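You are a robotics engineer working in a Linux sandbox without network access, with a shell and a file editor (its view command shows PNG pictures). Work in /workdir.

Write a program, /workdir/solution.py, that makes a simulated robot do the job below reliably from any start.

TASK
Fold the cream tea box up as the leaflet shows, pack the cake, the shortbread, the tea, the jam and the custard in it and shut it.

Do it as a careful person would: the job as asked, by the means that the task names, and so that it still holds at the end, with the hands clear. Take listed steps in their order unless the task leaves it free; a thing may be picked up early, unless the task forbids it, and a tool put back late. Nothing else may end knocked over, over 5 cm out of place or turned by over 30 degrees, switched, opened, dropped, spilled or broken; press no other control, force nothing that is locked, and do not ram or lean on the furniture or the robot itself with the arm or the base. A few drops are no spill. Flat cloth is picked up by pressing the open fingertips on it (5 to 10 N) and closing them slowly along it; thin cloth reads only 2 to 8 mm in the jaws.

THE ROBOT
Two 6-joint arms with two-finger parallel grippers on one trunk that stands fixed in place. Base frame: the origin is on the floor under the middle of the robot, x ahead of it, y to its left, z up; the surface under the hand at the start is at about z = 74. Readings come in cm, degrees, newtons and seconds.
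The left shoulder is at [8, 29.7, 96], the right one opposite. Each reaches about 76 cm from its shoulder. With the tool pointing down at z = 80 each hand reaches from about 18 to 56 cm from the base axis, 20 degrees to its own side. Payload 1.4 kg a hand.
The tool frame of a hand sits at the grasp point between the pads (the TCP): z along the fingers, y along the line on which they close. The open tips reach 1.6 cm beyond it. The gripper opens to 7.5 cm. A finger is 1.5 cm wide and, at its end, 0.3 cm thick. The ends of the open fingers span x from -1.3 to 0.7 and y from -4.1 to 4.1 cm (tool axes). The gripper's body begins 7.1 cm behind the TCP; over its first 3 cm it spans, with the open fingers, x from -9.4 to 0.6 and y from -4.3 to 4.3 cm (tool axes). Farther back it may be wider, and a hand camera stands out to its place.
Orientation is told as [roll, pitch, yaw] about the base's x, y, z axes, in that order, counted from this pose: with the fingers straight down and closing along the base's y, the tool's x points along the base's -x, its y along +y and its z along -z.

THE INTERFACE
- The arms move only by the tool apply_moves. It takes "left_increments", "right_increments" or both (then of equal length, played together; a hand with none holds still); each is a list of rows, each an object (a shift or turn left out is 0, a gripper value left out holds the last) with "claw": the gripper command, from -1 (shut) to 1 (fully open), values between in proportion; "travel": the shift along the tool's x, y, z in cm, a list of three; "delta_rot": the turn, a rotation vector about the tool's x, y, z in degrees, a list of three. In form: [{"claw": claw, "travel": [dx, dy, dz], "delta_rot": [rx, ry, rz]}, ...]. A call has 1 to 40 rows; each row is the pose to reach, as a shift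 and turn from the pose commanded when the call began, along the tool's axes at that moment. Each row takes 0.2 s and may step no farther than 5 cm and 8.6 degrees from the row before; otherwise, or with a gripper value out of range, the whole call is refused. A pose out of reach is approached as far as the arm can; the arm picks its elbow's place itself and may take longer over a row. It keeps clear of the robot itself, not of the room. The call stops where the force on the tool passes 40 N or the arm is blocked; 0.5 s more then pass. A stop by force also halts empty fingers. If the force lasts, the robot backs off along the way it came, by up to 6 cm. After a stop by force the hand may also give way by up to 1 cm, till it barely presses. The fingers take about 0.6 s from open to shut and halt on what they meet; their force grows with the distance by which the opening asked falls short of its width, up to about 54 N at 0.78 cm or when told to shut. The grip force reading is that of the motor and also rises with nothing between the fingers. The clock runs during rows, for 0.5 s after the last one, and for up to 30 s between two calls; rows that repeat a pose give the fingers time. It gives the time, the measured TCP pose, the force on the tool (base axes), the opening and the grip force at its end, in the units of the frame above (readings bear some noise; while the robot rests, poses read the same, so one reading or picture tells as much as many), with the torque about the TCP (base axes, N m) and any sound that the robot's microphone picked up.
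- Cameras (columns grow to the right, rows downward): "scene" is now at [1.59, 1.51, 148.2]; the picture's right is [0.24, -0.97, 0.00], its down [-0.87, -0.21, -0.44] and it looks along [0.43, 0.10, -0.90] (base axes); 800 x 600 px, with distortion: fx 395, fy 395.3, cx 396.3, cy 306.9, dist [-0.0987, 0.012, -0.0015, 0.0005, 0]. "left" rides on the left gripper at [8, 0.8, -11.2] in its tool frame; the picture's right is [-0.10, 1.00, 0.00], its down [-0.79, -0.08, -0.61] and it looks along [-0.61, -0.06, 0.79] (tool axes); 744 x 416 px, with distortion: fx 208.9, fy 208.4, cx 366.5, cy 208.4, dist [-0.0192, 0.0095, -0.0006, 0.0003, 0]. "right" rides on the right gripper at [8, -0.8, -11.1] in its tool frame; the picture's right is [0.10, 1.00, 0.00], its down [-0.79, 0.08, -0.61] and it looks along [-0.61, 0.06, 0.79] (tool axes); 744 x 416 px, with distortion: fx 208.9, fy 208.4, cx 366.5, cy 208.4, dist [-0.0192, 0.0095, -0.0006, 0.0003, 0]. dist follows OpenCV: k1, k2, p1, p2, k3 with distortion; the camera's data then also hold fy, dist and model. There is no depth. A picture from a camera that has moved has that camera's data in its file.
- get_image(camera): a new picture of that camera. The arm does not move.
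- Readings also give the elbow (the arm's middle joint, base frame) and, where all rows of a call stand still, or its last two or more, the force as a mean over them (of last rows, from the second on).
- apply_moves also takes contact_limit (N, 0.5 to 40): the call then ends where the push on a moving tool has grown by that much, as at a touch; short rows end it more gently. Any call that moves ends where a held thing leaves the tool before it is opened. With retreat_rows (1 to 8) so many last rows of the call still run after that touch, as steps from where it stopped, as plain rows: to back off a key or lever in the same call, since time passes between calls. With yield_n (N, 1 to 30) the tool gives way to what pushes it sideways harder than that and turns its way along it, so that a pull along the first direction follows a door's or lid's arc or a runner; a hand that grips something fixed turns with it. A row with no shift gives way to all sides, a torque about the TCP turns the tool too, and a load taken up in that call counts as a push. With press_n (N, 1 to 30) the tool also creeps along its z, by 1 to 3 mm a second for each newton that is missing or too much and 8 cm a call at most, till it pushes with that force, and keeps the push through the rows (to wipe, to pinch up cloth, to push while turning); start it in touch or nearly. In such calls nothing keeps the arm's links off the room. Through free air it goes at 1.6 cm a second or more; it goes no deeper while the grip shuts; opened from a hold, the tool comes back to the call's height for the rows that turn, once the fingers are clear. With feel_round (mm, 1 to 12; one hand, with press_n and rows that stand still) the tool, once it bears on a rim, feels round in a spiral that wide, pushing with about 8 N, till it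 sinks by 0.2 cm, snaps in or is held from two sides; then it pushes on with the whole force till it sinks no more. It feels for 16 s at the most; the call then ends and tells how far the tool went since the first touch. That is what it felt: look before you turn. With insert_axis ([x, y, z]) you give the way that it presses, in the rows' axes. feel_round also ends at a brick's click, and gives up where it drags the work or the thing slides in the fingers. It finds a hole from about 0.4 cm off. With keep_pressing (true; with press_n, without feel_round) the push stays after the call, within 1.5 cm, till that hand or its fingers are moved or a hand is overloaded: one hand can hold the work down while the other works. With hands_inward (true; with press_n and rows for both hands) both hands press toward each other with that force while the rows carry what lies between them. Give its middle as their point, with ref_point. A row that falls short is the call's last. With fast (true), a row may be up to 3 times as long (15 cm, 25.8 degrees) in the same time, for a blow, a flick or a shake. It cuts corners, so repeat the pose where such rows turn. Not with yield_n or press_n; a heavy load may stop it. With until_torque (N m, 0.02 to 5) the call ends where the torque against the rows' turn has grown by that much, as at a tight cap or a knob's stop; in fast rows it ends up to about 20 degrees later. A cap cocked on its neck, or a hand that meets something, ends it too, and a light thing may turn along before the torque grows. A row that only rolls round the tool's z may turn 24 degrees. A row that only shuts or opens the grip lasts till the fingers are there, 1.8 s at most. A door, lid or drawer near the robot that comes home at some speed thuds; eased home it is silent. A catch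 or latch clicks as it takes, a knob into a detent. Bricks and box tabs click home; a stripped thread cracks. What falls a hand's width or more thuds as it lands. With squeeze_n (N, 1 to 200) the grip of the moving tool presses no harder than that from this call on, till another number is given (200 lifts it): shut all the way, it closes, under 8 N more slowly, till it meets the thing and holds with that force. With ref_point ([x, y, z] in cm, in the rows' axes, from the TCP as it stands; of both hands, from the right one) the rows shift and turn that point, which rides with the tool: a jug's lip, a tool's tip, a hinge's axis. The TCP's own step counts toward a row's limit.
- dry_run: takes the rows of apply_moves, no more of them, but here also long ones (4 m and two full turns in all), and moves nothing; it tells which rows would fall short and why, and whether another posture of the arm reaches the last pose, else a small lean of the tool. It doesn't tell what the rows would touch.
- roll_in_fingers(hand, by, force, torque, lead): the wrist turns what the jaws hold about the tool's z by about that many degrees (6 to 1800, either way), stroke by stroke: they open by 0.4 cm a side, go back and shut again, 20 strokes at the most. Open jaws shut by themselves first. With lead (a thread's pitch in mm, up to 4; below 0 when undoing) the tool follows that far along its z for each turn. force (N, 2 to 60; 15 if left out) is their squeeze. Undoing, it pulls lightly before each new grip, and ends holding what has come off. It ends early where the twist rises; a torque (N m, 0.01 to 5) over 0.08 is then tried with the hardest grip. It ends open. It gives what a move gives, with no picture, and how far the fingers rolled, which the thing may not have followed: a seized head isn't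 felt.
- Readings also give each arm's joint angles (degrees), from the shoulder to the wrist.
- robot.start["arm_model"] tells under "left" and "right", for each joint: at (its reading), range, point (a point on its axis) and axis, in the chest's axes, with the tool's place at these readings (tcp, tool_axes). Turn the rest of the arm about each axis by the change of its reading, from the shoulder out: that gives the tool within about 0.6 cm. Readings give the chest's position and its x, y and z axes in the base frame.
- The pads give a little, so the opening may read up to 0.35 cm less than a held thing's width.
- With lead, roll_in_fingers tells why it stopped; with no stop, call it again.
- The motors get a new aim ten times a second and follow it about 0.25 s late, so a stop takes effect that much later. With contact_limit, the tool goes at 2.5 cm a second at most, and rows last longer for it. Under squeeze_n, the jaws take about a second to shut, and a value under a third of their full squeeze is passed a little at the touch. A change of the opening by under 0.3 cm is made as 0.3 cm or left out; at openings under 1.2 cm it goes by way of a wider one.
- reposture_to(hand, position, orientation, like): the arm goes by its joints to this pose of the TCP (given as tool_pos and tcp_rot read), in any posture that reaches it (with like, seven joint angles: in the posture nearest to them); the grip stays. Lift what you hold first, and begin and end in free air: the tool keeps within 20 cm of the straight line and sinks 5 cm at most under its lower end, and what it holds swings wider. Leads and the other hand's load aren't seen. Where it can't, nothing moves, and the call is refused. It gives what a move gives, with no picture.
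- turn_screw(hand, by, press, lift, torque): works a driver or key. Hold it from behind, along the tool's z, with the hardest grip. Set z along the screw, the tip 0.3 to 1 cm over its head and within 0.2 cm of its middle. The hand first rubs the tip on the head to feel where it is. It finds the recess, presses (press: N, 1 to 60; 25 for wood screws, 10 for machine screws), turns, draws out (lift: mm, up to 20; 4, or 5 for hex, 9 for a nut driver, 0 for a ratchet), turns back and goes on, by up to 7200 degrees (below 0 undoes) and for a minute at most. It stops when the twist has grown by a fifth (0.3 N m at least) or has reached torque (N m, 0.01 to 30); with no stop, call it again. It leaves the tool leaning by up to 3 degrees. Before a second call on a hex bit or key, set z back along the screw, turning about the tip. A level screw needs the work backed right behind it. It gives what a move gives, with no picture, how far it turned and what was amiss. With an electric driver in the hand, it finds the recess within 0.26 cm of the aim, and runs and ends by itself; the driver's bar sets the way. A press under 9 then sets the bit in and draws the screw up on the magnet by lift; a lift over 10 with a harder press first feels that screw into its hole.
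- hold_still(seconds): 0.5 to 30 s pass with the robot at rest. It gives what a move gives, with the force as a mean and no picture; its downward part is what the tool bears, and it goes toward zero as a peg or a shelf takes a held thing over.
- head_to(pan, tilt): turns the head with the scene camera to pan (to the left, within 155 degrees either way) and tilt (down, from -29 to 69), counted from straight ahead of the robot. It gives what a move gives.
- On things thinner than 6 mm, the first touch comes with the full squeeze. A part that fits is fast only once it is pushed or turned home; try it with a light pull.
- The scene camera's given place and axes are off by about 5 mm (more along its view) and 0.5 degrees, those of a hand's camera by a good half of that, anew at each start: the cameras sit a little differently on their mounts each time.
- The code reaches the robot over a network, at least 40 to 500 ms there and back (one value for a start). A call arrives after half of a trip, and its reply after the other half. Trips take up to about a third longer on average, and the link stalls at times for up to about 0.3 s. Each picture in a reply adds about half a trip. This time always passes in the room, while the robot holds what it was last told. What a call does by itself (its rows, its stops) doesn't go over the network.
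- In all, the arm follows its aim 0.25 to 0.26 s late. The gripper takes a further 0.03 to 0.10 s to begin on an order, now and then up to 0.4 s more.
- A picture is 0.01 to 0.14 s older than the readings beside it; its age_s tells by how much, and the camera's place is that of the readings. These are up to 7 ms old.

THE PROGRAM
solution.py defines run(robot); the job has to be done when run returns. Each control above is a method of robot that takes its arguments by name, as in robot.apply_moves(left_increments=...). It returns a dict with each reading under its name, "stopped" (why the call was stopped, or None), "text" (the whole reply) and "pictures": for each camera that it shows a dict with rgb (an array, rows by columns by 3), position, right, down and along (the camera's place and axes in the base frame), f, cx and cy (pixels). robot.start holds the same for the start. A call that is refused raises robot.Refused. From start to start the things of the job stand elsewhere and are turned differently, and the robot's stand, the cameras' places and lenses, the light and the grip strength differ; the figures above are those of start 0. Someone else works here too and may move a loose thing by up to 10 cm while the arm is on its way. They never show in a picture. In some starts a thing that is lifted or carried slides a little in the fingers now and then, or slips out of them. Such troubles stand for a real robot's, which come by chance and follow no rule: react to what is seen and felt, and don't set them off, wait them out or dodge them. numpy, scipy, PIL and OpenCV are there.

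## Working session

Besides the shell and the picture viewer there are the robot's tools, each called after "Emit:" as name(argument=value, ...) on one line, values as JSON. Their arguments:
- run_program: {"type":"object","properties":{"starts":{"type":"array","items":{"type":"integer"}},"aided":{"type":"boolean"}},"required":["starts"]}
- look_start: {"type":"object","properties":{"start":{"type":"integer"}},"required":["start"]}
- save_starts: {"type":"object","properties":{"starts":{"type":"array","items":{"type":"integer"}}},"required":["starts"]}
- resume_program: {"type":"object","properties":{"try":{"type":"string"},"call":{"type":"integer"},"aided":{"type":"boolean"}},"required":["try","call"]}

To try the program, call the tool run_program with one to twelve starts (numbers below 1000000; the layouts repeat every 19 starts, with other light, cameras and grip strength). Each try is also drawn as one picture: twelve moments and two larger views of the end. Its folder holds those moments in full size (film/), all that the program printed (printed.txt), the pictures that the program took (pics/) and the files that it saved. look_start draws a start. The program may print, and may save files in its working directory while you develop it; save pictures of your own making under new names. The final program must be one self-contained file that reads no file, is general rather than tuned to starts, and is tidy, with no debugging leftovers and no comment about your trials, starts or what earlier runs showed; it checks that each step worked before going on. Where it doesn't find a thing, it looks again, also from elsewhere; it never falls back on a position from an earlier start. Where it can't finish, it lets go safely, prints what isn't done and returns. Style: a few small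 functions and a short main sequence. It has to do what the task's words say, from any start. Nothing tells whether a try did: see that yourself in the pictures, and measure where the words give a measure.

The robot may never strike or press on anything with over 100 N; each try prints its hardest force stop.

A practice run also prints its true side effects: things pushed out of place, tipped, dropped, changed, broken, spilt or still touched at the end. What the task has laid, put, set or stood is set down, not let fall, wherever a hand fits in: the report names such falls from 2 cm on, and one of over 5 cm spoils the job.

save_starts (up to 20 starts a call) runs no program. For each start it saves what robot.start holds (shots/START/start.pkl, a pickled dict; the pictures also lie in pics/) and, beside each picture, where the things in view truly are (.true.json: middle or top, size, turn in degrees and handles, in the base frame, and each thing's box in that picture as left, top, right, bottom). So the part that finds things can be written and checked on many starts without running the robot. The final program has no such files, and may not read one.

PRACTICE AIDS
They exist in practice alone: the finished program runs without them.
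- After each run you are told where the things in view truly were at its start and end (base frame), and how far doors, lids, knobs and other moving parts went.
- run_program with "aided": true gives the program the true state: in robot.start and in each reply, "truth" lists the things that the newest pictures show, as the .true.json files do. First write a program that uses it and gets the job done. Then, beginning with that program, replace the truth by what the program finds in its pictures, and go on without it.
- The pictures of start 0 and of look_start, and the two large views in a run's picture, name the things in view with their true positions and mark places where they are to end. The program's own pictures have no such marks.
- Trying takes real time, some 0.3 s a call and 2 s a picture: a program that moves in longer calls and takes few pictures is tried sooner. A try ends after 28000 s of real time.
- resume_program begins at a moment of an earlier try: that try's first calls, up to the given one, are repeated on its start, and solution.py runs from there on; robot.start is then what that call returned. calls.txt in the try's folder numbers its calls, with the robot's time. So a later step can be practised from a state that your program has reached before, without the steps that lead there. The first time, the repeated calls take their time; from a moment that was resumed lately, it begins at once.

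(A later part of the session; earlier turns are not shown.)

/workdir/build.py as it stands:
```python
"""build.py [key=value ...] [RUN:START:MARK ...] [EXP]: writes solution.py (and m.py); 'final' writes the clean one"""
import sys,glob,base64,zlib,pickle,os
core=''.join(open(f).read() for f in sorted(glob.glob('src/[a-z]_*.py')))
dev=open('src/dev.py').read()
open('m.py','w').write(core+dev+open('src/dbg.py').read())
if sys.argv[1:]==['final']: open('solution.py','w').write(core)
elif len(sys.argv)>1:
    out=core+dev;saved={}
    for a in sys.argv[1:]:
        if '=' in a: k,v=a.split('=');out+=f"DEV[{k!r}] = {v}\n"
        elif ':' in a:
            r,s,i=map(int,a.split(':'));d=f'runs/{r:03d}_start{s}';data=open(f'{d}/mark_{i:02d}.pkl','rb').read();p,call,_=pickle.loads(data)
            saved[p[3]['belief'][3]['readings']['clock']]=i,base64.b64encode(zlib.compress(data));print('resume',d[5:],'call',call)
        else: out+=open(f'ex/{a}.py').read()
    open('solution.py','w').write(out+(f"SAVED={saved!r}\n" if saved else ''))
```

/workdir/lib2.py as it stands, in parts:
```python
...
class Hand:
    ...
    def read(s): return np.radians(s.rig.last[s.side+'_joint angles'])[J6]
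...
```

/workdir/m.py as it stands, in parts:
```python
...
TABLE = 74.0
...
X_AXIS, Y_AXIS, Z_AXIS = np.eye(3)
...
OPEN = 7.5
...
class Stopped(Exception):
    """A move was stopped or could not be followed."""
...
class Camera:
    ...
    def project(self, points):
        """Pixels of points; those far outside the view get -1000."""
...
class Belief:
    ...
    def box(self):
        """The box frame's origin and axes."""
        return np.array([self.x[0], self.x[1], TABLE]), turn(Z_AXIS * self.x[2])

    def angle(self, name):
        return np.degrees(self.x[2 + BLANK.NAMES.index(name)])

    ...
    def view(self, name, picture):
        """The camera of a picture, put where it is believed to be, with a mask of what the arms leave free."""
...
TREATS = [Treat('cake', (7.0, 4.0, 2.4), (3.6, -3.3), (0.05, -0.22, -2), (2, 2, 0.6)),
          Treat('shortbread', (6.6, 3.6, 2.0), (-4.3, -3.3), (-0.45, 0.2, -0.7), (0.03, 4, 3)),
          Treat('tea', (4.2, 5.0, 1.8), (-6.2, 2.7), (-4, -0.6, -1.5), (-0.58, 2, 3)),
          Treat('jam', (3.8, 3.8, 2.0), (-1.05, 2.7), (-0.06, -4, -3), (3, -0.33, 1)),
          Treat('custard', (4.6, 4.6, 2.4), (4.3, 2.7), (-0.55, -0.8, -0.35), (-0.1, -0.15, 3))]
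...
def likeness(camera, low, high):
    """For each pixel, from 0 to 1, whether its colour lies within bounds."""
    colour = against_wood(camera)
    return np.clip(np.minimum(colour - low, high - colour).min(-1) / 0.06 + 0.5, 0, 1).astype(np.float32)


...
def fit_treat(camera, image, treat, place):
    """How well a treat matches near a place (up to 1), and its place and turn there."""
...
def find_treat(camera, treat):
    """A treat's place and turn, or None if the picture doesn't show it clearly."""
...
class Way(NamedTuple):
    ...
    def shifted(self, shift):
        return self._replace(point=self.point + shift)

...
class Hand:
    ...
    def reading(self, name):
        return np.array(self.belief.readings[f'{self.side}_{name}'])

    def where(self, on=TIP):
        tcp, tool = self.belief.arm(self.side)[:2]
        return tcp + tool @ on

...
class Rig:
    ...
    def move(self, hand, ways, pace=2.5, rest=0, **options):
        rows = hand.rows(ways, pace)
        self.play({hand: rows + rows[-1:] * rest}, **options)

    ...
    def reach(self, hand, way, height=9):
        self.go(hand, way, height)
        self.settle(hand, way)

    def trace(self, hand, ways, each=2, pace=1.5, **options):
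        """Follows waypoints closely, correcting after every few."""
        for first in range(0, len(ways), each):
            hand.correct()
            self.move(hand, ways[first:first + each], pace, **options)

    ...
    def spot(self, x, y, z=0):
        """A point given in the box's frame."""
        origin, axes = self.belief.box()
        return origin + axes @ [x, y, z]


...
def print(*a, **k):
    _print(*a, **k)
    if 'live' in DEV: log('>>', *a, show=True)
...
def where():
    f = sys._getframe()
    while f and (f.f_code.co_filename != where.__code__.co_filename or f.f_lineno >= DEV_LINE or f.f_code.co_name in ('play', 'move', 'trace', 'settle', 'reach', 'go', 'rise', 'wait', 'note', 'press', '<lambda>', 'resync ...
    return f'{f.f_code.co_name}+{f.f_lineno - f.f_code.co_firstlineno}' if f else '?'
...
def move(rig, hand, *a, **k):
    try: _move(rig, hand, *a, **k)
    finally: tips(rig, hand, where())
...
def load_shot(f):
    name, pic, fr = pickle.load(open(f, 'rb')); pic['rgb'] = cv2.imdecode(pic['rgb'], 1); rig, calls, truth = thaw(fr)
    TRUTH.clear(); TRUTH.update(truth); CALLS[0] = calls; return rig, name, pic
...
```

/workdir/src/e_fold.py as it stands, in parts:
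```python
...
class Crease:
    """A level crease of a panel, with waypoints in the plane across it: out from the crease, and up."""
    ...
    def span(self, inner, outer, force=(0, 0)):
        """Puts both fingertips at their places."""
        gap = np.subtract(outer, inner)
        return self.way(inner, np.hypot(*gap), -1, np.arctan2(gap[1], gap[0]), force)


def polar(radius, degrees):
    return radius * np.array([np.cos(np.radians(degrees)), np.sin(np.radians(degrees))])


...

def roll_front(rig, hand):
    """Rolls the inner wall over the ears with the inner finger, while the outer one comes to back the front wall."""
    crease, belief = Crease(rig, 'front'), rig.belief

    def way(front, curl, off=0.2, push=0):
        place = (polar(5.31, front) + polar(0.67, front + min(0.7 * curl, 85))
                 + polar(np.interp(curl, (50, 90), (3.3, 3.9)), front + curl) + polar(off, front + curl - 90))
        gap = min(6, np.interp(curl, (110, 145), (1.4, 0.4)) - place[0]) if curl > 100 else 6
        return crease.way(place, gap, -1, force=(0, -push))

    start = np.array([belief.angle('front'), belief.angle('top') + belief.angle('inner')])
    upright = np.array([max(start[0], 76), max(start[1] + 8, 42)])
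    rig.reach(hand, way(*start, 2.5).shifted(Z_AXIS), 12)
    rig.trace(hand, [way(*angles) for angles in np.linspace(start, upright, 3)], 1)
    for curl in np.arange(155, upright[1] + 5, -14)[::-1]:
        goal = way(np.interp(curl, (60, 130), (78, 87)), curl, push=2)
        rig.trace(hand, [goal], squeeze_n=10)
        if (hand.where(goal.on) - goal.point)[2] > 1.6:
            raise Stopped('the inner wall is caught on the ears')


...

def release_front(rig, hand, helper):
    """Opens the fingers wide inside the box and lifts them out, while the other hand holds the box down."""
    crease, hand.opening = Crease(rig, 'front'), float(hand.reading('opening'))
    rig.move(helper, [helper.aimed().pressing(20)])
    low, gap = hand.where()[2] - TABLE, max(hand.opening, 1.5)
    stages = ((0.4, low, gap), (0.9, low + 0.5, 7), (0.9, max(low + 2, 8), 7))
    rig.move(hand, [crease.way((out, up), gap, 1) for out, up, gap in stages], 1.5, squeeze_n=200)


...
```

```bash
cd /workdir; d=runs/070_start9; grep "roll_front\|lock_tabs\|release_front" $d/moves.log | cut -c1-175 | sed -n 1,62p
```

```text
352 roll_front+12 l aim [-0. 17.5 9.] tips [0.1 20.5 8.8] [0.1 14.4 8.8] F [-0. -0. -1.] w 6.03 0.1 |
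353 roll_front+13 l aim [-0. 15.2 8.2] tips [0.2 18.1 8.8] [0.2 12. 8.8] F [-5. 5. -0.] w 6.03 0.0 | [38.2 -11.5 -1.] front:54 top:29
354 roll_front+13 l aim [-0. 13.1 8.8] tips [0.1 16. 9.1] [0.1 9.9 9.1] F [-5. 5. 0.] w 6.03 0.1 | front:65 top:31
355 roll_front+13 l aim [-0. 10.9 8.9] tips [0. 13.9 9.] [-0. 7.9 9.] F [-5. 6. 0.] w 6.03 0.1 | front:78 RFE:89
356 roll_front+16 l aim [-0. 9.7 8.5] tips [-0.1 12.8 8.4] [-0.1 6.8 8.3] F [-5. 6. 2.] w 6.03 0.1 | front:84 top:38 inner:9
357 roll_front+16 l aim [-0. 8.7 7.8] tips [-0.2 12.1 8.] [-0.1 6. 7.9] F [-6. 7. 3.] w 6.03 0.0 | front:90
358 roll_front+16 l aim [-0. 7.8 6.9] tips [-0.2 11.3 7.] [-0.2 5.3 7.] F [-6. 8. 3.] w 6.0 0.0 | top:55 inner:13
359 roll_front+16 l aim [-0. 7.3 5.8] tips [-0.1 10.9 6.2] [-0.1 4.9 6.1] F [-3. 7. 4.] w 6.0 0.1 | top:71
360 roll_front+16 l aim [-0. 6.8 4.6] tips [-0.2 9.3 4.9] [-0.2 3.9 4.9] F [-0. 3. 5.] w 5.36 0.0 | top:88
361 roll_front+16 l aim [-0. 6.8 3.6] tips [-0.2 8.5 3.8] [-0.2 3.7 3.9] F [0. 1. 7.] w 4.74 0.1 | top:97 inner:18
362 roll_front+16 l aim [-0. 6.8 2.8] tips [-0. 8.3 2.6] [-0. 4.8 2.7] F [-6. 6. 6.] w 3.5 2.1 | inner:39
363 roll_front+16 l aim [-0. 7.2 2.2] tips [0.1 8.3 1.8] [0.1 5.5 1.8] F [1. -1. 3.] w 2.85 3.5 | inner:54 LFE:90
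364 lock_tabs+5 l aim [-0. 7.8 1.6] tips [0.1 8.4 1.7] [0.1 6. 1.7] F [4. -5. 4.] w 2.37 8.6 | inner:62
365 lock_tabs+5 l aim [-0. 7.8 1.4] tips [0. 8.4 1.6] [0. 6.1 1.6] F [0. -2. 4.] w 2.3 14.8 | front:89 inner:64
366 lock_tabs+5 l aim [-0. 7.8 1.4] tips [0. 8.3 1.6] [0. 6.3 1.6] F [-1. 1. 5.] w 2.02 27.0 | top:87 inner:76
367 lock_tabs+5 l aim [-0. 7.8 1.] tips [-0. 8.3 1.5] [-0. 6.5 1.5] F [-1. 2. 10.] w 1.84 26.5 | front:89 top:81 inner:85
368 release_front+3 r aim [-2.3 -7.1 0.3] tips [-2.1 -6.9 0.1] F [1. -2. 18.] w 0.0 39.5 | top:79 inner:89
369 release_front+6 l aim [-0. 5.5 8.2] tips [0.2 9.3 6.5] [0.2 2.3 6.5] F [2. 0. -1.] w 6.95 0.0 | front:55 top:56 inner:47
374 roll_front+12 l aim [-0. 9.2 9.8] tips [0.5 9.5 9.7] [0.5 8.8 9.7] F [2. -3. 0.] w 0.74 0.0 | front:52 RFE:87
375 roll_front+12 l aim [0. 9.2 9.8] tips [-0.1 9.7 9.4] [-0.1 9. 9.4] F [4. -4. -1.] w 0.74 0.0 |
376 roll_front+12 l aim [-0. 9.2 9.8] tips [-0.2 9.9 9.5] [-0.2 9.2 9.5] F [1. -0. -2.] w 0.74 0.1 |
377 roll_front+12 l aim [0. 9.2 9.8] tips [0.4 9.3 10.1] [0.4 8.6 10.1] F [-1. 2. -1.] w 0.74 0.1 |
378 roll_front+13 l aim [0. 8.6 6.7] tips [-0. 9.5 7.] [-0. 7.8 7.] F [-1. 1. 2.] w 1.75 0.1 |
379 roll_front+13 l aim [0. 7.9 6.1] tips [-0. 9.7 6.3] [-0. 6.4 6.3] F [-6. 7. -0.] w 3.33 0.1 | front:59 top:62 inner:50
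380 roll_front+13 l aim [0. 7.2 5.3] tips [0.1 9.4 5.5] [0.1 4.9 5.5] F [-7. 7. 2.] w 4.55 0.6 | front:55 top:65
381 roll_front+16 l aim [0. 6.8 3.6] tips [0. 9.3 5.4] [0. 4.8 5.4] F [-2. 5. 10.] w 4.55 0.8 |
382 release_front+3 r aim [-2.2 -7.1 0.3] tips [-2.1 -6.9 0.1] F [2. -2. 19.] w 0.0 39.7 |
383 release_front+6 l aim [0. 5.5 8.2] tips [-0.2 8.8 6.9] [-0.2 1.9 7.] F [7. -6. -0.] w 6.95 0.1 | front:52 top:56 inner:47
388 roll_front+12 l aim [-0. 9.1 9.8] tips [0.5 9.7 9.7] [0.5 8.9 9.7] F [-3. 2. 0.] w 0.87 0.0 |
389 roll_front+12 l aim [0. 9.1 9.8] tips [0.1 9.7 9.9] [0.1 8.8 9.9] F [-6. 6. -1.] w 0.87 0.0 |
390 roll_front+13 l aim [0. 8.6 6.7] tips [0.2 9.6 6.9] [0.2 7.8 6.9] F [0. 0. 2.] w 1.77 0.1 |
391 roll_front+13 l aim [0. 7.9 6.1] tips [0.2 9.5 6.4] [0.2 6.2 6.4] F [-6. 7. 0.] w 3.29 0.0 | front:61 top:61 inner:50
392 roll_front+13 l aim [0. 7.2 5.3] tips [0.1 9.6 5.8] [0.1 5. 5.8] F [-7. 9. 2.] w 4.6 1.3 | front:65 top:64 inner:51
393 roll_front+16 l aim [0. 6.8 3.6] tips [0. 9.6 5.6] [0. 5. 5.6] F [-0. 4. 13.] w 4.6 0.4 | top:66 inner:49
394 release_front+3 r aim [-2.2 -7.2 0.3] tips [-2.1 -6.9 0.1] F [1. -1. 17.] w 0.0 39.3 |
395 release_front+6 l aim [0. 5.5 8.2] tips [-0.1 8.7 6.8] [-0.1 1.7 7.] F [8. -7. -2.] w 6.97 0.1 | front:52 top:56 inner:47
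400 roll_front+12 l aim [0. 9.2 9.7] tips [0.5 9.6 9.9] [0.6 8.8 9.9] F [-6. 5. -2.] w 0.76 0.1 |
401 roll_front+12 l aim [0. 9.2 9.7] tips [0.1 9.7 9.8] [0.1 9. 9.8] F [1. -1. 1.] w 0.76 0.1 |
402 roll_front+13 l aim [0. 8.7 6.7] tips [-0. 9.8 6.6] [-0. 8. 6.6] F [-0. 2. 2.] w 1.77 0.0 | top:59 inner:49
403 roll_front+13 l aim [0. 7.9 6.1] tips [0.2 9.5 6.4] [0.2 6.2 6.5] F [-7. 9. 1.] w 3.27 0.0 | front:59 top:61
404 roll_front+13 l aim [0. 7.2 5.3] tips [0.2 9.4 5.6] [0.2 4.8 5.6] F [-5. 7. 2.] w 4.58 0.6 | front:52 top:66 inner:52
405 roll_front+16 l aim [0. 6.8 3.6] tips [0.2 9.4 5.4] [0.2 4.8 5.4] F [0. 3. 11.] w 4.58 0.8 |
406 release_front+3 r aim [-2.2 -7.2 0.3] tips [-2.1 -6.9 0.1] F [1. -2. 18.] w 0.0 39.1 |
407 release_front+6 l aim [0. 5.5 8.2] tips [0.1 8.9 7.] [0.1 1.9 7.1] F [5. -5. 0.] w 7.04 0.2 | top:56 inner:47
412 roll_front+12 l aim [-0. 12. 10.] tips [-0.1 15.1 9.4] [-0.1 9.2 9.4] F [4. -3. 0.] w 5.96 0.1 |
413 roll_front+12 l aim [-0. 12. 10.] tips [-0.1 15. 9.8] [-0.1 9. 9.8] F [-0. -1. -2.] w 5.96 0.1 |
414 roll_front+13 l aim [0. 10.8 7.] tips [0.4 13.7 7.6] [0.4 7.7 7.6] F [-1. 2. 1.] w 5.96 0.0 |
415 roll_front+13 l aim [0. 7.9 6.4] tips [0.2 9.6 6.7] [0.2 6.3 6.7] F [-6. 7. 2.] w 3.24 0.1 | [38.1 -11.3 -1.] front:58 top:59
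416 roll_front+13 l aim [0. 7.2 5.6] tips [0. 9.7 5.7] [0. 5.1 5.7] F [-6. 7. 1.] w 4.65 0.0 | front:52 inner:49
417 roll_front+16 l aim [0. 6.8 4.6] tips [-0. 9.9 5.2] [-0. 4.7 5.2] F [-6. 8. 5.] w 5.27 1.2 | front:48 top:67 inner:52
418 roll_front+16 l aim [0. 6.7 3.6] tips [-0. 11. 4.2] [-0. 6.3 3.9] F [2. 4. 9.] w 4.67 2.2 | front:32 top:75 inner:50
419 roll_front+16 l aim [0. 6.8 2.8] tips [-0.1 11.3 2.6] [-0.1 7.5 2.2] F [1. 4. 7.] w 3.84 1.7 | front:16 top:93 inner:65 LFE:97 RFE:97
420 roll_front+16 l aim [0. 7.1 2.2] tips [-0.9 7.9 1.2] [-0.9 5. 1.2] F [4. -4. 0.] w 2.85 1.0 | front:21 top:102 inner:79
421 lock_tabs+5 l aim [0. 7.8 1.6] tips [-0.9 6.3 0.5] F [5. -6. -0.] w 0.0 39.4 | front:24
422 release_front+3 r aim [-2.2 -7.2 0.3] tips [-2.1 -6.9 0.1] F [1. -2. 18.] w 0.0 39.4 | top:101
423 release_front+6 l aim [0. 5.5 8.2] tips [-0.9 7.1 6.7] [-0.9 0.1 7.2] F [1. -0. -2.] w 6.97 0.0 | top:99 RS:87
428 roll_front+12 l aim [0. 8.4 4.8] tips [0.2 8.8 4.8] F [-6. 6. 1.] w 0.16 0.0 | LS:87 LFE:100 RFE:100
429 roll_front+12 l aim [-0. 8.4 4.8] tips [0.2 8.4 4.8] F [0. 1. 1.] w 0.16 0.0 |
430 roll_front+13 l aim [0. 8.8 1.6] tips [-0.2 9. 1.7] F [-0. -1. 2.] w 0.0 39.3 |
431 roll_front+13 l aim [0. 8.5 1.7] tips [0.4 8.3 1.7] F [-3. 4. 1.] w 0.0 39.1 |
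432 roll_front+13 l aim [0. 8.3 1.7] tips [0.2 8.2 1.8] F [-5. 6. 2.] w 0.39 0.1 | front:22 top:96
433 release_front+3 r aim [-2.1 -7.1 0.3] tips [-2.1 -6.8 0.1] F [2. -1. 18.] w 0.0 39.5 |
```

```bash
cd /workdir; python3 - <<'E'
p='src/e_fold.py'; s=open(p).read()
def rep(a,b):
    global s
    assert s.count(a)==1,a
    s=s.replace(a,b)
a=s.index('def roll_front'); b=s.index('def release_front')
s=s[:a]+'''def inner_point(front, curl, off=0.2):
    """In the front crease's plane: where to push the inner wall, which is curled over by so many degrees."""
    return (polar(5.31, front) + polar(0.67, front + min(0.7 * curl, 85))
            + polar(np.interp(curl, (50, 90), (3.3, 3.9)), front + curl) + polar(off, front + curl - 90))


def roll_front(rig, hand):
    """Rolls the inner wall over the ears with the inner finger, while the outer one backs the front wall."""
    crease = Crease(rig, 'front')
    start, rest = rig.belief.angle('front'), rig.belief.angle('top') + rig.belief.angle('inner')

    def level(front, curl, off=0.2, push=0):
        place = inner_point(front, curl, off)
        gap = min(6, np.interp(curl, (110, 145), (1.4, 0.4)) - place[0]) if curl > 100 else 6
        return crease.way(place, gap, -1, force=(0, -push))

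    def cupped(curl):
        place = inner_point(87, curl)
        return crease.span(place, (0.45, min(3.8, place[1])), (0, -2))

    curls = np.arange(155, max(rest + 13, 47), -14)[::-1]
    if rest < 75:
        rig.reach(hand, level(start, rest, 2.5).shifted(Z_AXIS), 12)
        rig.trace(hand, [level(*angles) for angles in np.linspace((start, rest), (max(start, 76), max(rest + 8, 42)), 3)], 1)
        ways = [level(np.interp(curl, (60, 130), (78, 87)), curl, push=2) for curl in curls]
    else:
        behind = [crease.way(polar(4, front) + [0.3, 0], OPEN, 1, -0.75) for front in np.linspace(start, 87, 3)]
        rig.reach(hand, behind[0].shifted(3.5 * crease.out), 12)
        rig.trace(hand, behind)
        ways = [cupped(curl) for curl in np.r_[min(rest, 125), curls[:-1], 155]]
    for way in ways:
        rig.trace(hand, [way], squeeze_n=10)
        if (hand.where(way.on) - way.point)[2] > 1.6:
            raise Stopped('the inner wall is caught on the ears')


def lock_tabs(rig, hand):
    """Pinches the walls together, so that the tabs are over their slots, and wipes the inner wall down."""
    crease, clicks, hand.opening = Crease(rig, 'front'), rig.clicks, 0
    for height, squeeze in ((1.7, 8), (1.7, 18), (1.8, 30), (2, 38), (2.2, 46), (2.4, 54)):
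        if hand.reading('opening') > 0.95:
            rig.move(hand, [crease.way((-0.35, height), 0, 0)], 1, 10, squeeze_n=squeeze)
    if not 0.7 < hand.reading('opening') < 1.3:
        raise Stopped('the two walls are not together between the fingers')
    for newtons in (10, 16, 22):
        if rig.clicks == clicks:
            rig.move(hand, [crease.way((-0.35, 0.3), 0, 0, force=(0, -newtons))], 1, 3, squeeze_n=15)


'''+s[b:]
open(p,'w').write(s)
E
python3 build.py cheat=1 70:9:24
```

```text
resume 070_start9 call 335
```

Emit:
resume_program(try="070_start9", call=335, aided=true)

```text
start 9: the program ran to its end; ended at 1287 s after 386 calls; force stops 0; side effects: none; picture: runs/071_start9/film.png
truly, at the start (base frame, cm): cream tea box middle [39.3, -10.7, 74.1], turned 177.0 degrees; cake middle [24.3, 31.7, 75.2], turned 40.0 degrees; cream tea box inside top [39.3, -10.8, 74.3], turned 177.0 degrees; shortbread middle [30.7, 14.3, 75.0], turned -126.0 degrees; tea middle [47.9, 35.7, 74.9], turned -82.0 degrees; jam middle [53.3, 17.2, 75.0], turned -121.0 degrees; custard middle [43.6, 19.3, 75.2], turned 138.0 degrees; cream tea box right front ear middle [27.6, 0.7, 74.1], turned to -0.0 degrees (shut 90.0, open 0.0); cream tea box right side middle [27.0, -10.0, 74.1], turned to 0.0 degrees (shut 90.0, open 0.0); cream tea box front wall middle [39.9, 0.1, 74.1], turned to -0.0 degrees (shut 90.0, open 0.0); cream tea box wall top middle [40.1, 3.1, 74.1], turned to -0.0 degrees (shut 90.0, open 0.0); cream tea box right back ear middle [26.4, -20.7, 74.1], turned to 0.0 degrees (shut 90.0, open 0.0); cream tea box inner wall middle [40.2, 6.1, 74.1], turned to -0.0 degrees (shut 90.0, open 0.0); cream tea box back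 wall middle [38.7, -21.5, 74.1], turned to -0.0 degrees (shut 90.0, open 0.0); cream tea box left front ear middle [52.2, -0.6, 74.1], turned to -0.0 degrees (shut 90.0, open 0.0); cream tea box left side middle [51.6, -11.4, 74.1], turned to 0.0 degrees (shut 90.0, open 0.0)
truly, at the end (base frame, cm): cream tea box middle [35.7, 3.7, 74.1], turned 178.0 degrees; tea middle [30.2, 7.0, 75.2], turned -92.0 degrees; cream tea box wall top middle [36.0, 11.5, 79.5], turned to 90.4 degrees (shut 90.0, open 0.0); cream tea box lid flap middle [36.0, 10.6, 78.9], turned to 91.4 degrees (shut 90.0, open 0.0); cream tea box front wall middle [36.1, 11.8, 76.8], turned to 89.5 degrees (shut 90.0, open 0.0); cream tea box inner wall middle [36.0, 11.1, 76.8], turned to 88.8 degrees (shut 90.0, open 0.0)
truly, parts that move: cream tea box right front ear turns from 90 (shut) to 0 (open) degrees: -0 at the start, -30.9 to 148.4 on the way, 89.6 at the end; cream tea box right side turns from 90 (shut) to 0 (open) degrees: 0 at the start, 0 to 148.9 on the way, 89.9 at the end; cream tea box front wall turns from 90 (shut) to 0 (open) degrees: -0 at the start, -0.1 to 90.5 on the way, 89.5 at the end; cream tea box wall top turns from 90 (shut) to 0 (open) degrees: -0 at the start, -0 to 98.1 on the way, 90.4 at the end; cream tea box right back ear turns from 90 (shut) to 0 (open) degrees: 0 at the start, -31.4 to 164.9 on the way, 89.5 at the end; cream tea box inner wall turns from 90 (shut) to 0 (open) degrees: -0 at the start, -0 to 110.1 on the way, 88.8 at the end; cream tea box back wall turns from 90 (shut) to 0 (open) degrees: -0 at the start, -1.7 to 90.7 on the way, 87.2 at the end; cream tea box left front ear turns from 90 (shut) to 0 (open) degrees: -0 at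 the start, -32.1 to 159.4 on the way, 89.6 at the end
The box is folded, packed and shut.
```

```bash
cd /workdir; d=$(ls -d runs/* | tail -1); echo $d; cut -c1-200 $d/steps.log; grep "lock_tabs\|release_front\|seat_tabs" $d/moves.log | cut -c1-175 | sed -n 1,16p
```

```text
runs/071_start9
#24 lock the front wall c335 t633
 look 351 0.70 [38.2 -11.5 0.] err [0.7 0.7 0.5] front:50/51 top:29/20 inner:6/13
 !! 372 lock_tabs+10 heard: click, click
 look 377 0.88 [38.1 -11.4 -1.] err [0.7 0.7 1.2] front:90/89 top:80/83 inner:99/56
#25 seat the tabs c377 t702
 look 388 0.86 [38.1 -11.4 -1.] err [0.7 0.8 1.2] front:90/90 top:90/91 inner:89/90
#26 clear_the_way c388 t721
#27 slide_box c390 t728
#27 slide the box into place c390 t728
 look 406 0.75 [38.1 -3.3 -2.] err [0.6 0.7 1.1]
 look 424 0.81 [38.4 -1.8 -1.] err [0.6 0.7 0.9]
#28 fold the flap c424 t790
 look 441 0.85 [38.4 -1.8 -1.] err [0.5 0.6 0.9] flap:21/24
 look 456 0.84 [38.4 -1.8 -1.] err [0.5 0.6 0.9] flap:54/57
#29 slide_box c456 t836
#30 fold the right wing c456 t836
 look 472 0.91 [38.2 -1.4 -1.] err [0.6 0.6 0.8] RW:19/20
 look 489 0.86 [38.2 -1.5 0.] err [0.5 0.7 0.6] RW:103/100
#31 slide_box c489 t900
#31 slide the box into place c489 t900
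 look 504 0.83 [35.7 -1. -1.] err [0.6 0.6 0.8] top:90?/80
#32 fold the left wing c504 t928
 look 521 0.88 [35.7 -1. -1.] err [0.5 0.6 0.9] top:90?/80 LW:16?/16
 look 536 0.84 [35.8 -1.1 -2.] err [0.5 0.5 0.9] top:90?/80 LW:103?/103
#33 raise the back wall c536 t993
 look 549 0.80 [35.6 -0.6 -3.] err [0.5 0.7 1.2] top:90/80 back:16/15 lid:12?/1
#35 clear_the_way c550 t1026
 look 554 0.85 [35.5 -0.3 -3.] err [0.4 0.7 1.4]
#37 pack the cake c554 t1032
#38 pack the shortbread c575 t1063
#39 pack the tea c595 t1091
#40 pack the jam c613 t1120
#41 pack the custard c630 t1145
 look 651 0.89 [35.5 -0.2 -3.] err [0.4 0.6 1.2]
#43 shut the lid c651 t1171
 look 684 0.76 [35.5 0.5 -2.] err [0.4 0.3 0.4] back:87/89 lid:86/84 flap:92/58 RBE:89/98
 look 719 0.80 [35.7 3.7 -2.] err [0.4 0.5 0.6] back:87/87 lid:87/87
>> The box is folded, packed and shut.
end 721 t1287 real 1262 cpu 45 [35.7 3.7 -2.] err [0.4 0.5 0.6]
366 lock_tabs+5 l aim [-0. 7.8 1.8] tips [0.1 8.4 1.9] [0.1 6. 1.9] F [5. -5. 4.] w 2.37 5.4 | inner:61 LFE:90
367 lock_tabs+5 l aim [-0. 7.8 1.8] tips [0.1 8.4 1.8] [0.1 6.2 1.9] F [2. -2. 3.] w 2.21 14.5 | front:89 top:96 inner:64
368 lock_tabs+5 l aim [-0. 7.8 1.9] tips [0.1 8.3 1.9] [0.1 6.4 1.9] F [2. -2. -0.] w 1.93 26.3 | top:87 inner:77
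369 lock_tabs+5 l aim [-0. 7.8 2.1] tips [0. 8.3 1.9] [0. 6.5 2.] F [-3. 3. 1.] w 1.82 29.0 | top:83 inner:83
370 lock_tabs+5 l aim [-0. 7.8 2.3] tips [-0. 8.2 2.1] [-0. 7.3 2.1] F [2. -1. -2.] w 0.85 39.9 | front:90 top:70 inner:110
371 lock_tabs+10 l aim [-0. 7.8 0.4] tips [-0.1 8.3 1.5] [-0.1 7.4 1.5] F [-2. 2. 20.] w 0.92 17.7 | top:80 inner:101
 !! 372 lock_tabs+10 heard: click, click
372 lock_tabs+10 l aim [-0. 7.8 0.4] tips [-0.1 8.3 1.3] [-0.1 7.4 1.3] F [-2. 3. 24.] w 0.92 18.7 | top:80 inner:100
373 release_front+3 r aim [-2.3 -7.1 0.3] tips [-2.1 -6.9 0.1] F [1. -2. 18.] w 0.0 38.9 |
374 release_front+6 l aim [-0. 5.5 8.2] tips [-0.3 8.9 6.2] [-0.3 1.9 6.3] F [1. -0. -2.] w 6.99 0.2 | front:90 inner:99
379 seat_tabs+3 l aim [-0. 7.6 6.8] tips [1.1 7.3 6.7] [-0.4 7.3 6.7] F [-7. 8. -1.] w 1.5 0.0 |
380 seat_tabs+3 l aim [0. 7.6 6.8] tips [1. 7.5 6.8] [-0.5 7.5 6.8] F [-3. 4. 0.] w 1.5 0.1 |
381 seat_tabs+5 l aim [-0. 7.6 5.6] tips [0.7 7.6 5.8] [-0.8 7.6 5.8] F [-1. 0. 8.] w 1.5 0.1 | top:81 inner:98
382 seat_tabs+5 l aim [-0. 7.6 5.6] tips [0.6 7.6 5.6] [-0.9 7.6 5.6] F [-5. 4. 15.] w 1.5 0.1 | top:84 inner:95
383 seat_tabs+5 l aim [-0. 7.6 5.6] tips [0.5 7.5 5.3] [-1. 7.5 5.3] F [-2. 0. 23.] w 1.5 0.1 | top:89 inner:90
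384 seat_tabs+5 l aim [-0. 7.6 5.6] tips [0.4 7.6 5.1] [-1.1 7.6 5.2] F [-0. -3. 27.] w 1.5 0.1 | top:90 inner:89
```

View /workdir/runs/071_start9/film.png

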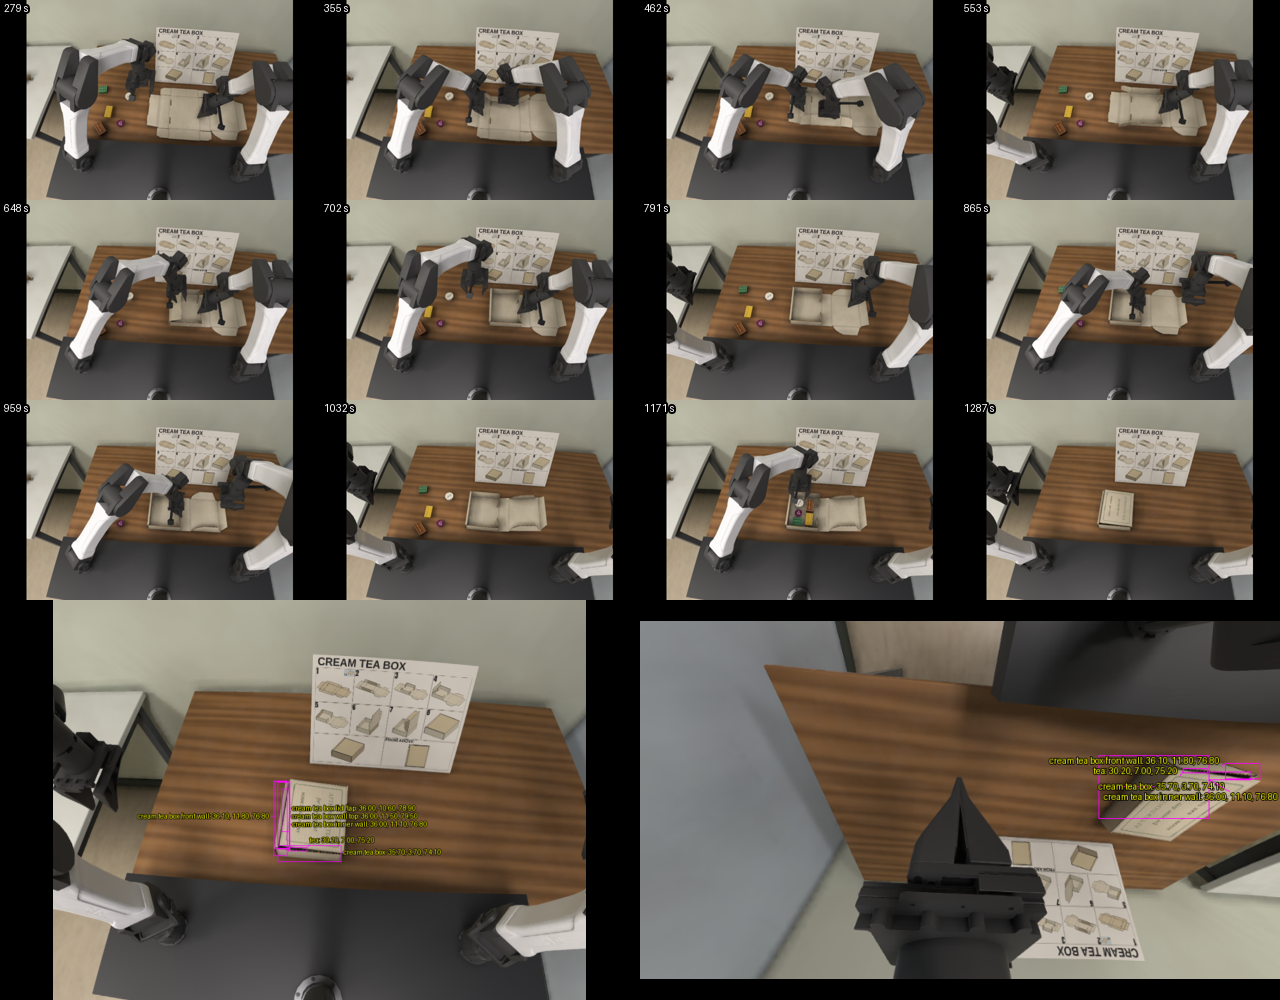

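```bash
cd /workdir; d=runs/071_start9; awk '$1>=536 && $1<=548' $d/moves.log | cut -c1-170; echo; awk '$1>=554 && $1<=650' $d/moves.log | grep "put+[7-9]\|put+1\|pick+14" | cut -c1-190;  echo; awk '$1>=651 && $1<=720' $d/moves.log | cut -c1-190
```

```text
538 hold+7 l aim [-2.5 -0. 1.5] tips [-2.2 -0.2 1.4] F [3. -1. -2.] w 0.0 39.2 | [35.6 -0.5 -2.]
539 hold+7 l aim [-2.5 0. 1.5] tips [-2.4 -0.1 1.4] F [3. -1. -3.] w 0.0 39.6 |
540 hold+7 l aim [-2.5 0. 0.3] tips [-2.5 0.1 -0.1] F [0. 2. 20.] w 0.0 40.0 |
542 lift_lid+10 r aim [-0. -32.3 5.] tips [0.1 -30.7 6.] [0.1 -33.8 3.7] F [-3. 3. 0.] w 3.93 0.1 |
543 lift_lid+11 r aim [-0. -30.3 2.3] tips [0.2 -28.8 3.5] [0.2 -32. 1.2] F [-1. -1. 2.] w 3.93 0.1 |
544 lift_lid+12 r aim [-0. -30.3 2.3] tips [0.4 -29.9 2.6] F [-0. -1. 4.] w 0.23 26.1 | flap:52
545 lift_lid+13 r aim [0. -16. 21.] tips [0.6 -16.3 21.1] F [3. -1. -2.] w 0.25 26.9 | [35.6 -0.5 -3.] back:52 lid:12 flap:49
546 lift_lid+14 r aim [-0. -29.9 13.2] tips [0.9 -28.6 13.9] [1. -31.4 13.] F [-0. 1. -2.] w 3.01 0.1 | back:16 flap:54

574 put+9 l aim [3.8 -3.3 0.7] tips [3.8 -0.9 0.7] [3.8 -5.7 0.7] F [-4. 4. 2.] w 4.85 0.1 | LBE:96
575 put+10 l aim [3.8 -3.3 7.9] tips [3.9 -0.9 7.2] [3.9 -5.8 7.2] F [1. 1. -3.] w 4.85 0.0 |
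594 put+9 l aim [-4.3 -3.3 0.6] tips [-4.2 -1.2 0.6] [-4.2 -5.6 0.6] F [-1. 1. 1.] w 4.46 0.0 |
595 put+10 l aim [-4.3 -3.3 7.8] tips [-4.2 -1. 7.4] [-4.2 -5.5 7.4] F [0. -0. -2.] w 4.46 0.1 |
612 put+9 l aim [-6.1 2.7 0.5] tips [-6. 5.5 0.7] [-6. -0.3 0.8] F [-1. 0. 1.] w 5.82 0.1 |
613 put+10 l aim [-6.1 2.7 7.7] tips [-5.9 5.6 7.6] [-5.9 -0.2 7.6] F [-0. 1. -2.] w 5.82 0.2 |
629 put+9 l aim [-1. 2.7 0.7] tips [-0.8 5. 0.8] [-0.8 0.4 0.8] F [0. 0. 0.] w 4.6 0.2 |
630 put+10 l aim [-1. 2.7 7.9] tips [-0.7 5. 7.7] [-0.7 0.4 7.7] F [-0. -1. -2.] w 4.6 0.1 |
648 put+9 l aim [4.1 2.7 0.5] tips [4. 5.3 0.6] [4. -0. 0.6] F [-2. 1. 2.] w 5.31 0.0 |
649 put+10 l aim [4.1 2.7 7.7] tips [4.2 5.4 7.1] [4.2 0.1 7.1] F [1. 0. -3.] w 5.31 0.1 |

653 swing_lid+9 l aim [-0. 8.7 3.7] tips [0.2 8.6 3.8] F [-1. 1. 2.] w 0.0 36.4 |
654 swing_lid+9 l aim [-0. 8.8 3.7] tips [0.1 8.6 3.6] F [-4. 1. 2.] w 0.0 36.0 |
656 swing_lid+11 r aim [0. -7.1 12.9] tips [-0.3 -7.2 12.5] F [-5. -3. -0.] w 0.0 39.1 | [35.5 -0.1 -2.] back:88 lid:9
657 swing_lid+13 r aim [0. -3.4 11.2] tips [0.2 -3.7 11.2] F [-5. -3. 1.] w 0.0 39.2 | [35.4 0. -3.] back:91 lid:35 cak [38.9 -3.3 75.5] sho [31.2 -2.9 75.3] tea [29.4 3.2 75.2] 
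658 swing_lid+14 r aim [0. -2.4 10.1] tips [0.1 -2.4 10.2] F [-3. -4. 2.] w 0.0 39.5 | lid:48
659 swing_lid+14 r aim [-0. -1.8 9.3] tips [0.2 -1.6 9.3] F [-4. -3. 2.] w 0.0 39.2 | lid:58 cus [40. 2.7 75.5] 
660 swing_lid+14 r aim [-0. -1.4 8.6] tips [0.2 -1.3 8.9] F [1. -2. 3.] w 0.0 39.0 | lid:62
661 tuck_flap+10 l aim [-0. 5.7 13.2] tips [0.3 8.1 12.9] [0.3 1.9 13.4] F [-5. 3. 0.] w 6.21 0.0 |
662 tuck_flap+11 l aim [-0. 6.2 11.8] tips [-0.3 9.5 11.] [-0.2 3.8 11.6] F [4. -4. -1.] w 5.7 0.1 |
663 tuck_flap+11 l aim [-0. 6.2 11.8] tips [0.1 8.8 11.4] [0.1 3.2 12.2] F [5. -3. -1.] w 5.7 0.0 |
664 tuck_flap+12 l aim [-0. 6.2 10.2] tips [0.1 8.5 10.2] [0.1 4.2 10.9] F [0. -0. 3.] w 4.3 0.1 | lid:66 flap:56
665 tuck_flap+13 r aim [-0. -9.7 4.1] tips [-0.1 -9.5 4.] F [1. 0. 2.] w 0.0 39.2 |
666 tuck_flap+14 r aim [-0. -9.7 4.2] tips [0.2 -9.5 3.9] F [1. 0. -2.] w 0.0 39.3 |
667 tuck_flap+14 r aim [-0. -9.6 4.2] tips [-0.2 -9.8 4.] F [-1. 1. -3.] w 0.0 38.6 |
668 tuck_flap+14 r aim [-0. -9.7 4.2] tips [0.1 -9.6 4.3] F [1. 0. -4.] w 0.0 39.1 |
669 tuck_flap+15 r aim [-0. -7.9 4.3] tips [0.3 -7.5 4.8] F [-5. -5. 2.] w 0.0 38.9 | [35.5 0.3 -3.] flap:63 jam [34.4 3.1 75.3] 
670 tuck_flap+16 l aim [-0. 5.8 10.1] tips [-0. 7.9 9.4] [-0. 4.2 10.8] F [4. -0. 1.] w 3.91 1.1 | [35.5 0.3 -2.] flap:77
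671 tuck_flap+16 l aim [-0. 5.4 9.9] tips [-0.1 7.2 8.9] [-0. 4.4 10.7] F [5. 2. 0.] w 3.38 1.0 | back:89 lid:70 flap:93
672 tuck_flap+16 l aim [-0. 5.1 9.8] tips [-0. 6.4 9.] [-0. 4.1 11.] F [-0. 3. 5.] w 3.08 0.7 | back:86 lid:72 flap:105 LBE:94 RBE:94
673 tuck_flap+16 l aim [-0. 4.8 9.8] tips [-0. 6.2 8.6] [0. 4.3 10.6] F [1. 6. 4.] w 2.81 1.0 | flap:112 LBE:90 RBE:91
674 tuck_flap+16 l aim [-0. 5.3 8.1] tips [-0.1 6.4 6.6] [-0. 4.8 8.9] F [0. 3. 4.] w 2.81 1.3 | lid:80 flap:116
675 tuck_flap+16 l aim [-0. 5.6 6.7] tips [-0.1 6.5 5.2] [-0.1 5. 7.5] F [-0. 4. 3.] w 2.81 1.1 | lid:85
676 tuck_flap+18 l aim [-0. 5.5 6.4] tips [-0.1 6.8 5.5] [-0.1 4.4 7.] F [0. 4. 1.] w 2.85 3.6 | flap:108
677 tuck_flap+18 l aim [-0. 5.9 6.] tips [-0.1 7.2 6.2] [-0.2 4.1 6.9] F [-4. 7. 6.] w 3.15 0.1 | flap:92
678 tuck_flap+18 l aim [-0. 6.7 5.7] tips [-0. 8.2 6.3] [-0. 3.3 6.7] F [-5. 4. 8.] w 4.88 0.1 |
679 tuck_flap+18 l aim [-0. 7.1 5.1] tips [0.1 8.4 5.8] [0.1 3.6 6.6] F [2. -1. 10.] w 4.9 0.0 |
680 tuck_flap+21 l aim [-0. 7.1 12.] tips [0.4 8.8 10.9] [0.4 4. 11.6] F [-0. 0. -2.] w 4.9 0.0 | [35.5 0.5 -2.] cak [39.1 -2.8 75.5] sho [31.3 -2.5 75.3] tea [29.6 3.8 75.2] cus [40.1 3.2 7
681 tuck_flap+22 r aim [-0. -11.2 8.1] tips [0.4 -10.8 8.5] F [-0. 0. -2.] w 0.0 39.1 |
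686 swing_lid+9 l aim [0. 8.8 3.7] tips [0.3 8.6 3.9] F [-3. 2. 2.] w 0.0 38.2 | [35.5 0.4 -3.]
687 swing_lid+9 l aim [-0. 8.7 3.7] tips [0.3 8.6 3.9] F [1. 1. 2.] w 0.0 38.1 |
688 swing_lid+9 l aim [-0. 8.7 3.7] tips [-0.3 8.8 3.5] F [0. 0. 2.] w 0.0 38.0 |
689 swing_lid+9 l aim [0. 8.7 3.7] tips [-0.1 8.8 3.6] F [-3. -0. 2.] w 0.0 38.2 |
691 swing_lid+11 r aim [-0. -7.1 12.9] tips [-0.2 -7. 12.9] F [-5. -1. -0.] w 0.0 39.4 |
692 swing_lid+13 r aim [-0. -3.4 11.2] tips [0.1 -3.4 11.1] F [-5. -3. 0.] w 0.0 39.0 |
693 swing_lid+14 r aim [-0. -2.4 10.1] tips [-0.2 -2.3 10.2] F [-4. -2. 1.] w 0.0 39.3 |
694 swing_lid+14 r aim [-0. -1.8 9.3] tips [0.1 -1.8 9.3] F [-5. -2. 1.] w 0.0 39.2 |
695 swing_lid+14 r aim [-0. -1.4 8.6] tips [0.4 -1.3 8.8] F [-4. -3. 0.] w 0.0 38.8 |
696 tuck_flap+10 l aim [0. 5.7 13.2] tips [0.4 8. 12.9] [0.3 1.8 13.5] F [-5. 3. -1.] w 6.14 0.1 |
697 tuck_flap+11 l aim [0. 6.2 11.8] tips [-0.4 9.8 11.] [-0.3 4. 11.6] F [5. -4. -0.] w 5.84 0.1 |
698 tuck_flap+11 l aim [0. 6.2 11.8] tips [0.1 9.1 11.4] [0.1 3.3 12.3] F [5. -3. 0.] w 5.84 0.1 |
699 tuck_flap+12 l aim [0. 6.2 10.2] tips [-0. 8.3 10.] [-0. 4.1 10.7] F [-0. -1. 1.] w 4.3 0.1 |
700 tuck_flap+13 r aim [-0. -9.7 4.1] tips [-0.3 -9.8 3.9] F [1. 0. 1.] w 0.0 38.2 |
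701 tuck_flap+14 r aim [-0. -9.7 4.2] tips [0.6 -9.4 4.3] F [-2. -1. 1.] w 0.0 39.0 |
702 tuck_flap+14 r aim [-0. -9.7 4.2] tips [0.3 -9.6 4.2] F [3. 1. -0.] w 0.0 39.0 |
703 tuck_flap+14 r aim [-0. -9.6 4.2] tips [-0.1 -9.8 4.1] F [2. 1. -1.] w 0.0 38.7 |
704 tuck_flap+15 r aim [-0. -7.9 4.3] tips [0.1 -7.4 4.6] F [-4. -2. 1.] w 0.0 38.7 | [35.5 1.2 -2.]
705 tuck_flap+16 l aim [0. 5.8 10.1] tips [-0.1 7.4 9.4] [-0.1 3.7 10.8] F [5. -2. 0.] w 4.0 0.1 |
706 tuck_flap+16 l aim [0. 5.4 9.9] tips [-0.2 6.7 8.9] [-0.2 3.9 10.8] F [4. -2. -1.] w 3.4 0.1 |
707 tuck_flap+16 l aim [0. 5.1 9.8] tips [-0.1 6.1 9.] [-0.1 3.9 11.] F [-2. -0. 2.] w 3.01 0.0 |
708 tuck_flap+16 l aim [0. 4.8 9.8] tips [-0.1 5.8 8.7] [-0.1 4. 10.8] F [0. 0. 3.] w 2.71 0.0 |
709 tuck_flap+16 l aim [0. 5.3 8.1] tips [-0.2 6.2 7.2] [-0.2 4.6 9.4] F [-0. 0. 2.] w 2.71 0.0 |
710 tuck_flap+16 l aim [0. 5.6 6.7] tips [-0.1 6. 6.9] [-0.2 4.5 9.5] F [-0. 3. 6.] w 2.99 0.0 |
711 tuck_flap+18 l aim [-0. 5.6 6.4] tips [-0. 5.8 6.9] [0. 3.4 8.7] F [-2. 2. 10.] w 2.97 0.1 |
712 tuck_flap+18 l aim [-0. 5.9 6.] tips [0. 5.9 6.8] [0. 2.8 7.7] F [-4. 3. 12.] w 3.24 0.1 |
713 tuck_flap+18 l aim [0. 6.7 5.8] tips [0.1 6.4 6.7] [0.1 1.6 7.4] F [-5. -1. 12.] w 4.85 0.0 | [35.8 1.7 -2.] back:88 RW:106
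714 tuck_flap+18 l aim [0. 7.1 5.1] tips [0.2 6.6 6.7] [0.1 1.9 7.9] F [2. -7. 14.] w 4.83 0.0 |
715 tuck_flap+21 l aim [-0. 7.1 12.] tips [-0.3 10.2 10.1] [-0.3 5.3 10.7] F [0. -1. -2.] w 4.92 0.0 | [35.7 3.7 -2.]
716 tuck_flap+22 r aim [-0. -11.2 8.1] tips [0.3 -11.1 7.9] F [0. 1. -2.] w 0.0 39.2 |
```

```bash
cd /workdir; ls runs/071_start9/shot_06[45]* runs/071_start9/shot_068* runs/071_start9/shot_07*; cat > t17.py <<'E'
import sys,glob
from m import *
fs=[f for c in sys.argv[2:] for f in glob.glob(f'runs/{sys.argv[1]}/shot_{int(c):04d}_*.pkl')]
ims=[]
for f in fs:
    rig,name,pic=load_shot(f); cam=rig.belief.view(name,pic); o,B=rig.belief.box(); im=cam.rgb.copy()
    for t in TREATS:
        image=likeness(cam,t.low,t.high); m,p=fit_treat(cam,image,t,rig.spot(*t.berth)[:2]); q=find_treat(cam,t)
        print(name,t.name,round(m,2),((np.r_[p[:2],TABLE]-o)@B)[:2],round(np.degrees(p[2])),'| found',None if q is None else ((np.r_[q[:2],TABLE]-o)@B)[:2])
    if name=='scene':
        u,v=cam.project(rig.spot(0,0,2)).astype(int); im=cv2.resize(im[max(v-104,0):v+104,u-124:u+124],(496,416))
    ims.append(im)
cv2.imwrite('v/a.png',np.hstack(ims)[...,::-1])
E
python3 build.py; OMP_NUM_THREADS=1 python3 t17.py 071_start9 650 651
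```

```text
runs/071_start9/shot_0650_scene.pkl
runs/071_start9/shot_0651_left.pkl
runs/071_start9/shot_0683_scene.pkl
runs/071_start9/shot_0684_left.pkl
runs/071_start9/shot_0718_scene.pkl
runs/071_start9/shot_0719_left.pkl
scene cake 0.64 [ 3.96 -3.37] 178 | found [ 3.95 -3.38]
scene shortbread 1.0 [-4.18 -3.18] 177 | found [-3.88 -3.13]
scene tea 0.68 [-6.32  2.62] 1 | found [-5.06  3.02]
scene jam 1.0 [-0.97  2.66] 90 | found [-0.97  2.69]
scene custard 0.43 [3.35 1.03] 90 | found [-7.74  6.76]
left cake 0.54 [ 3.96 -3.45] 179 | found None
left shortbread 0.59 [-4.02 -3.45] 176 | found [-3.5 -3.4]
left tea 0.43 [-6.68  2.81] 87 | found None
left jam 0.87 [-1.25  2.61] 90 | found [-1.24  2.6 ]
left custard 0.38 [3.34 1.35] 90 | found None
```

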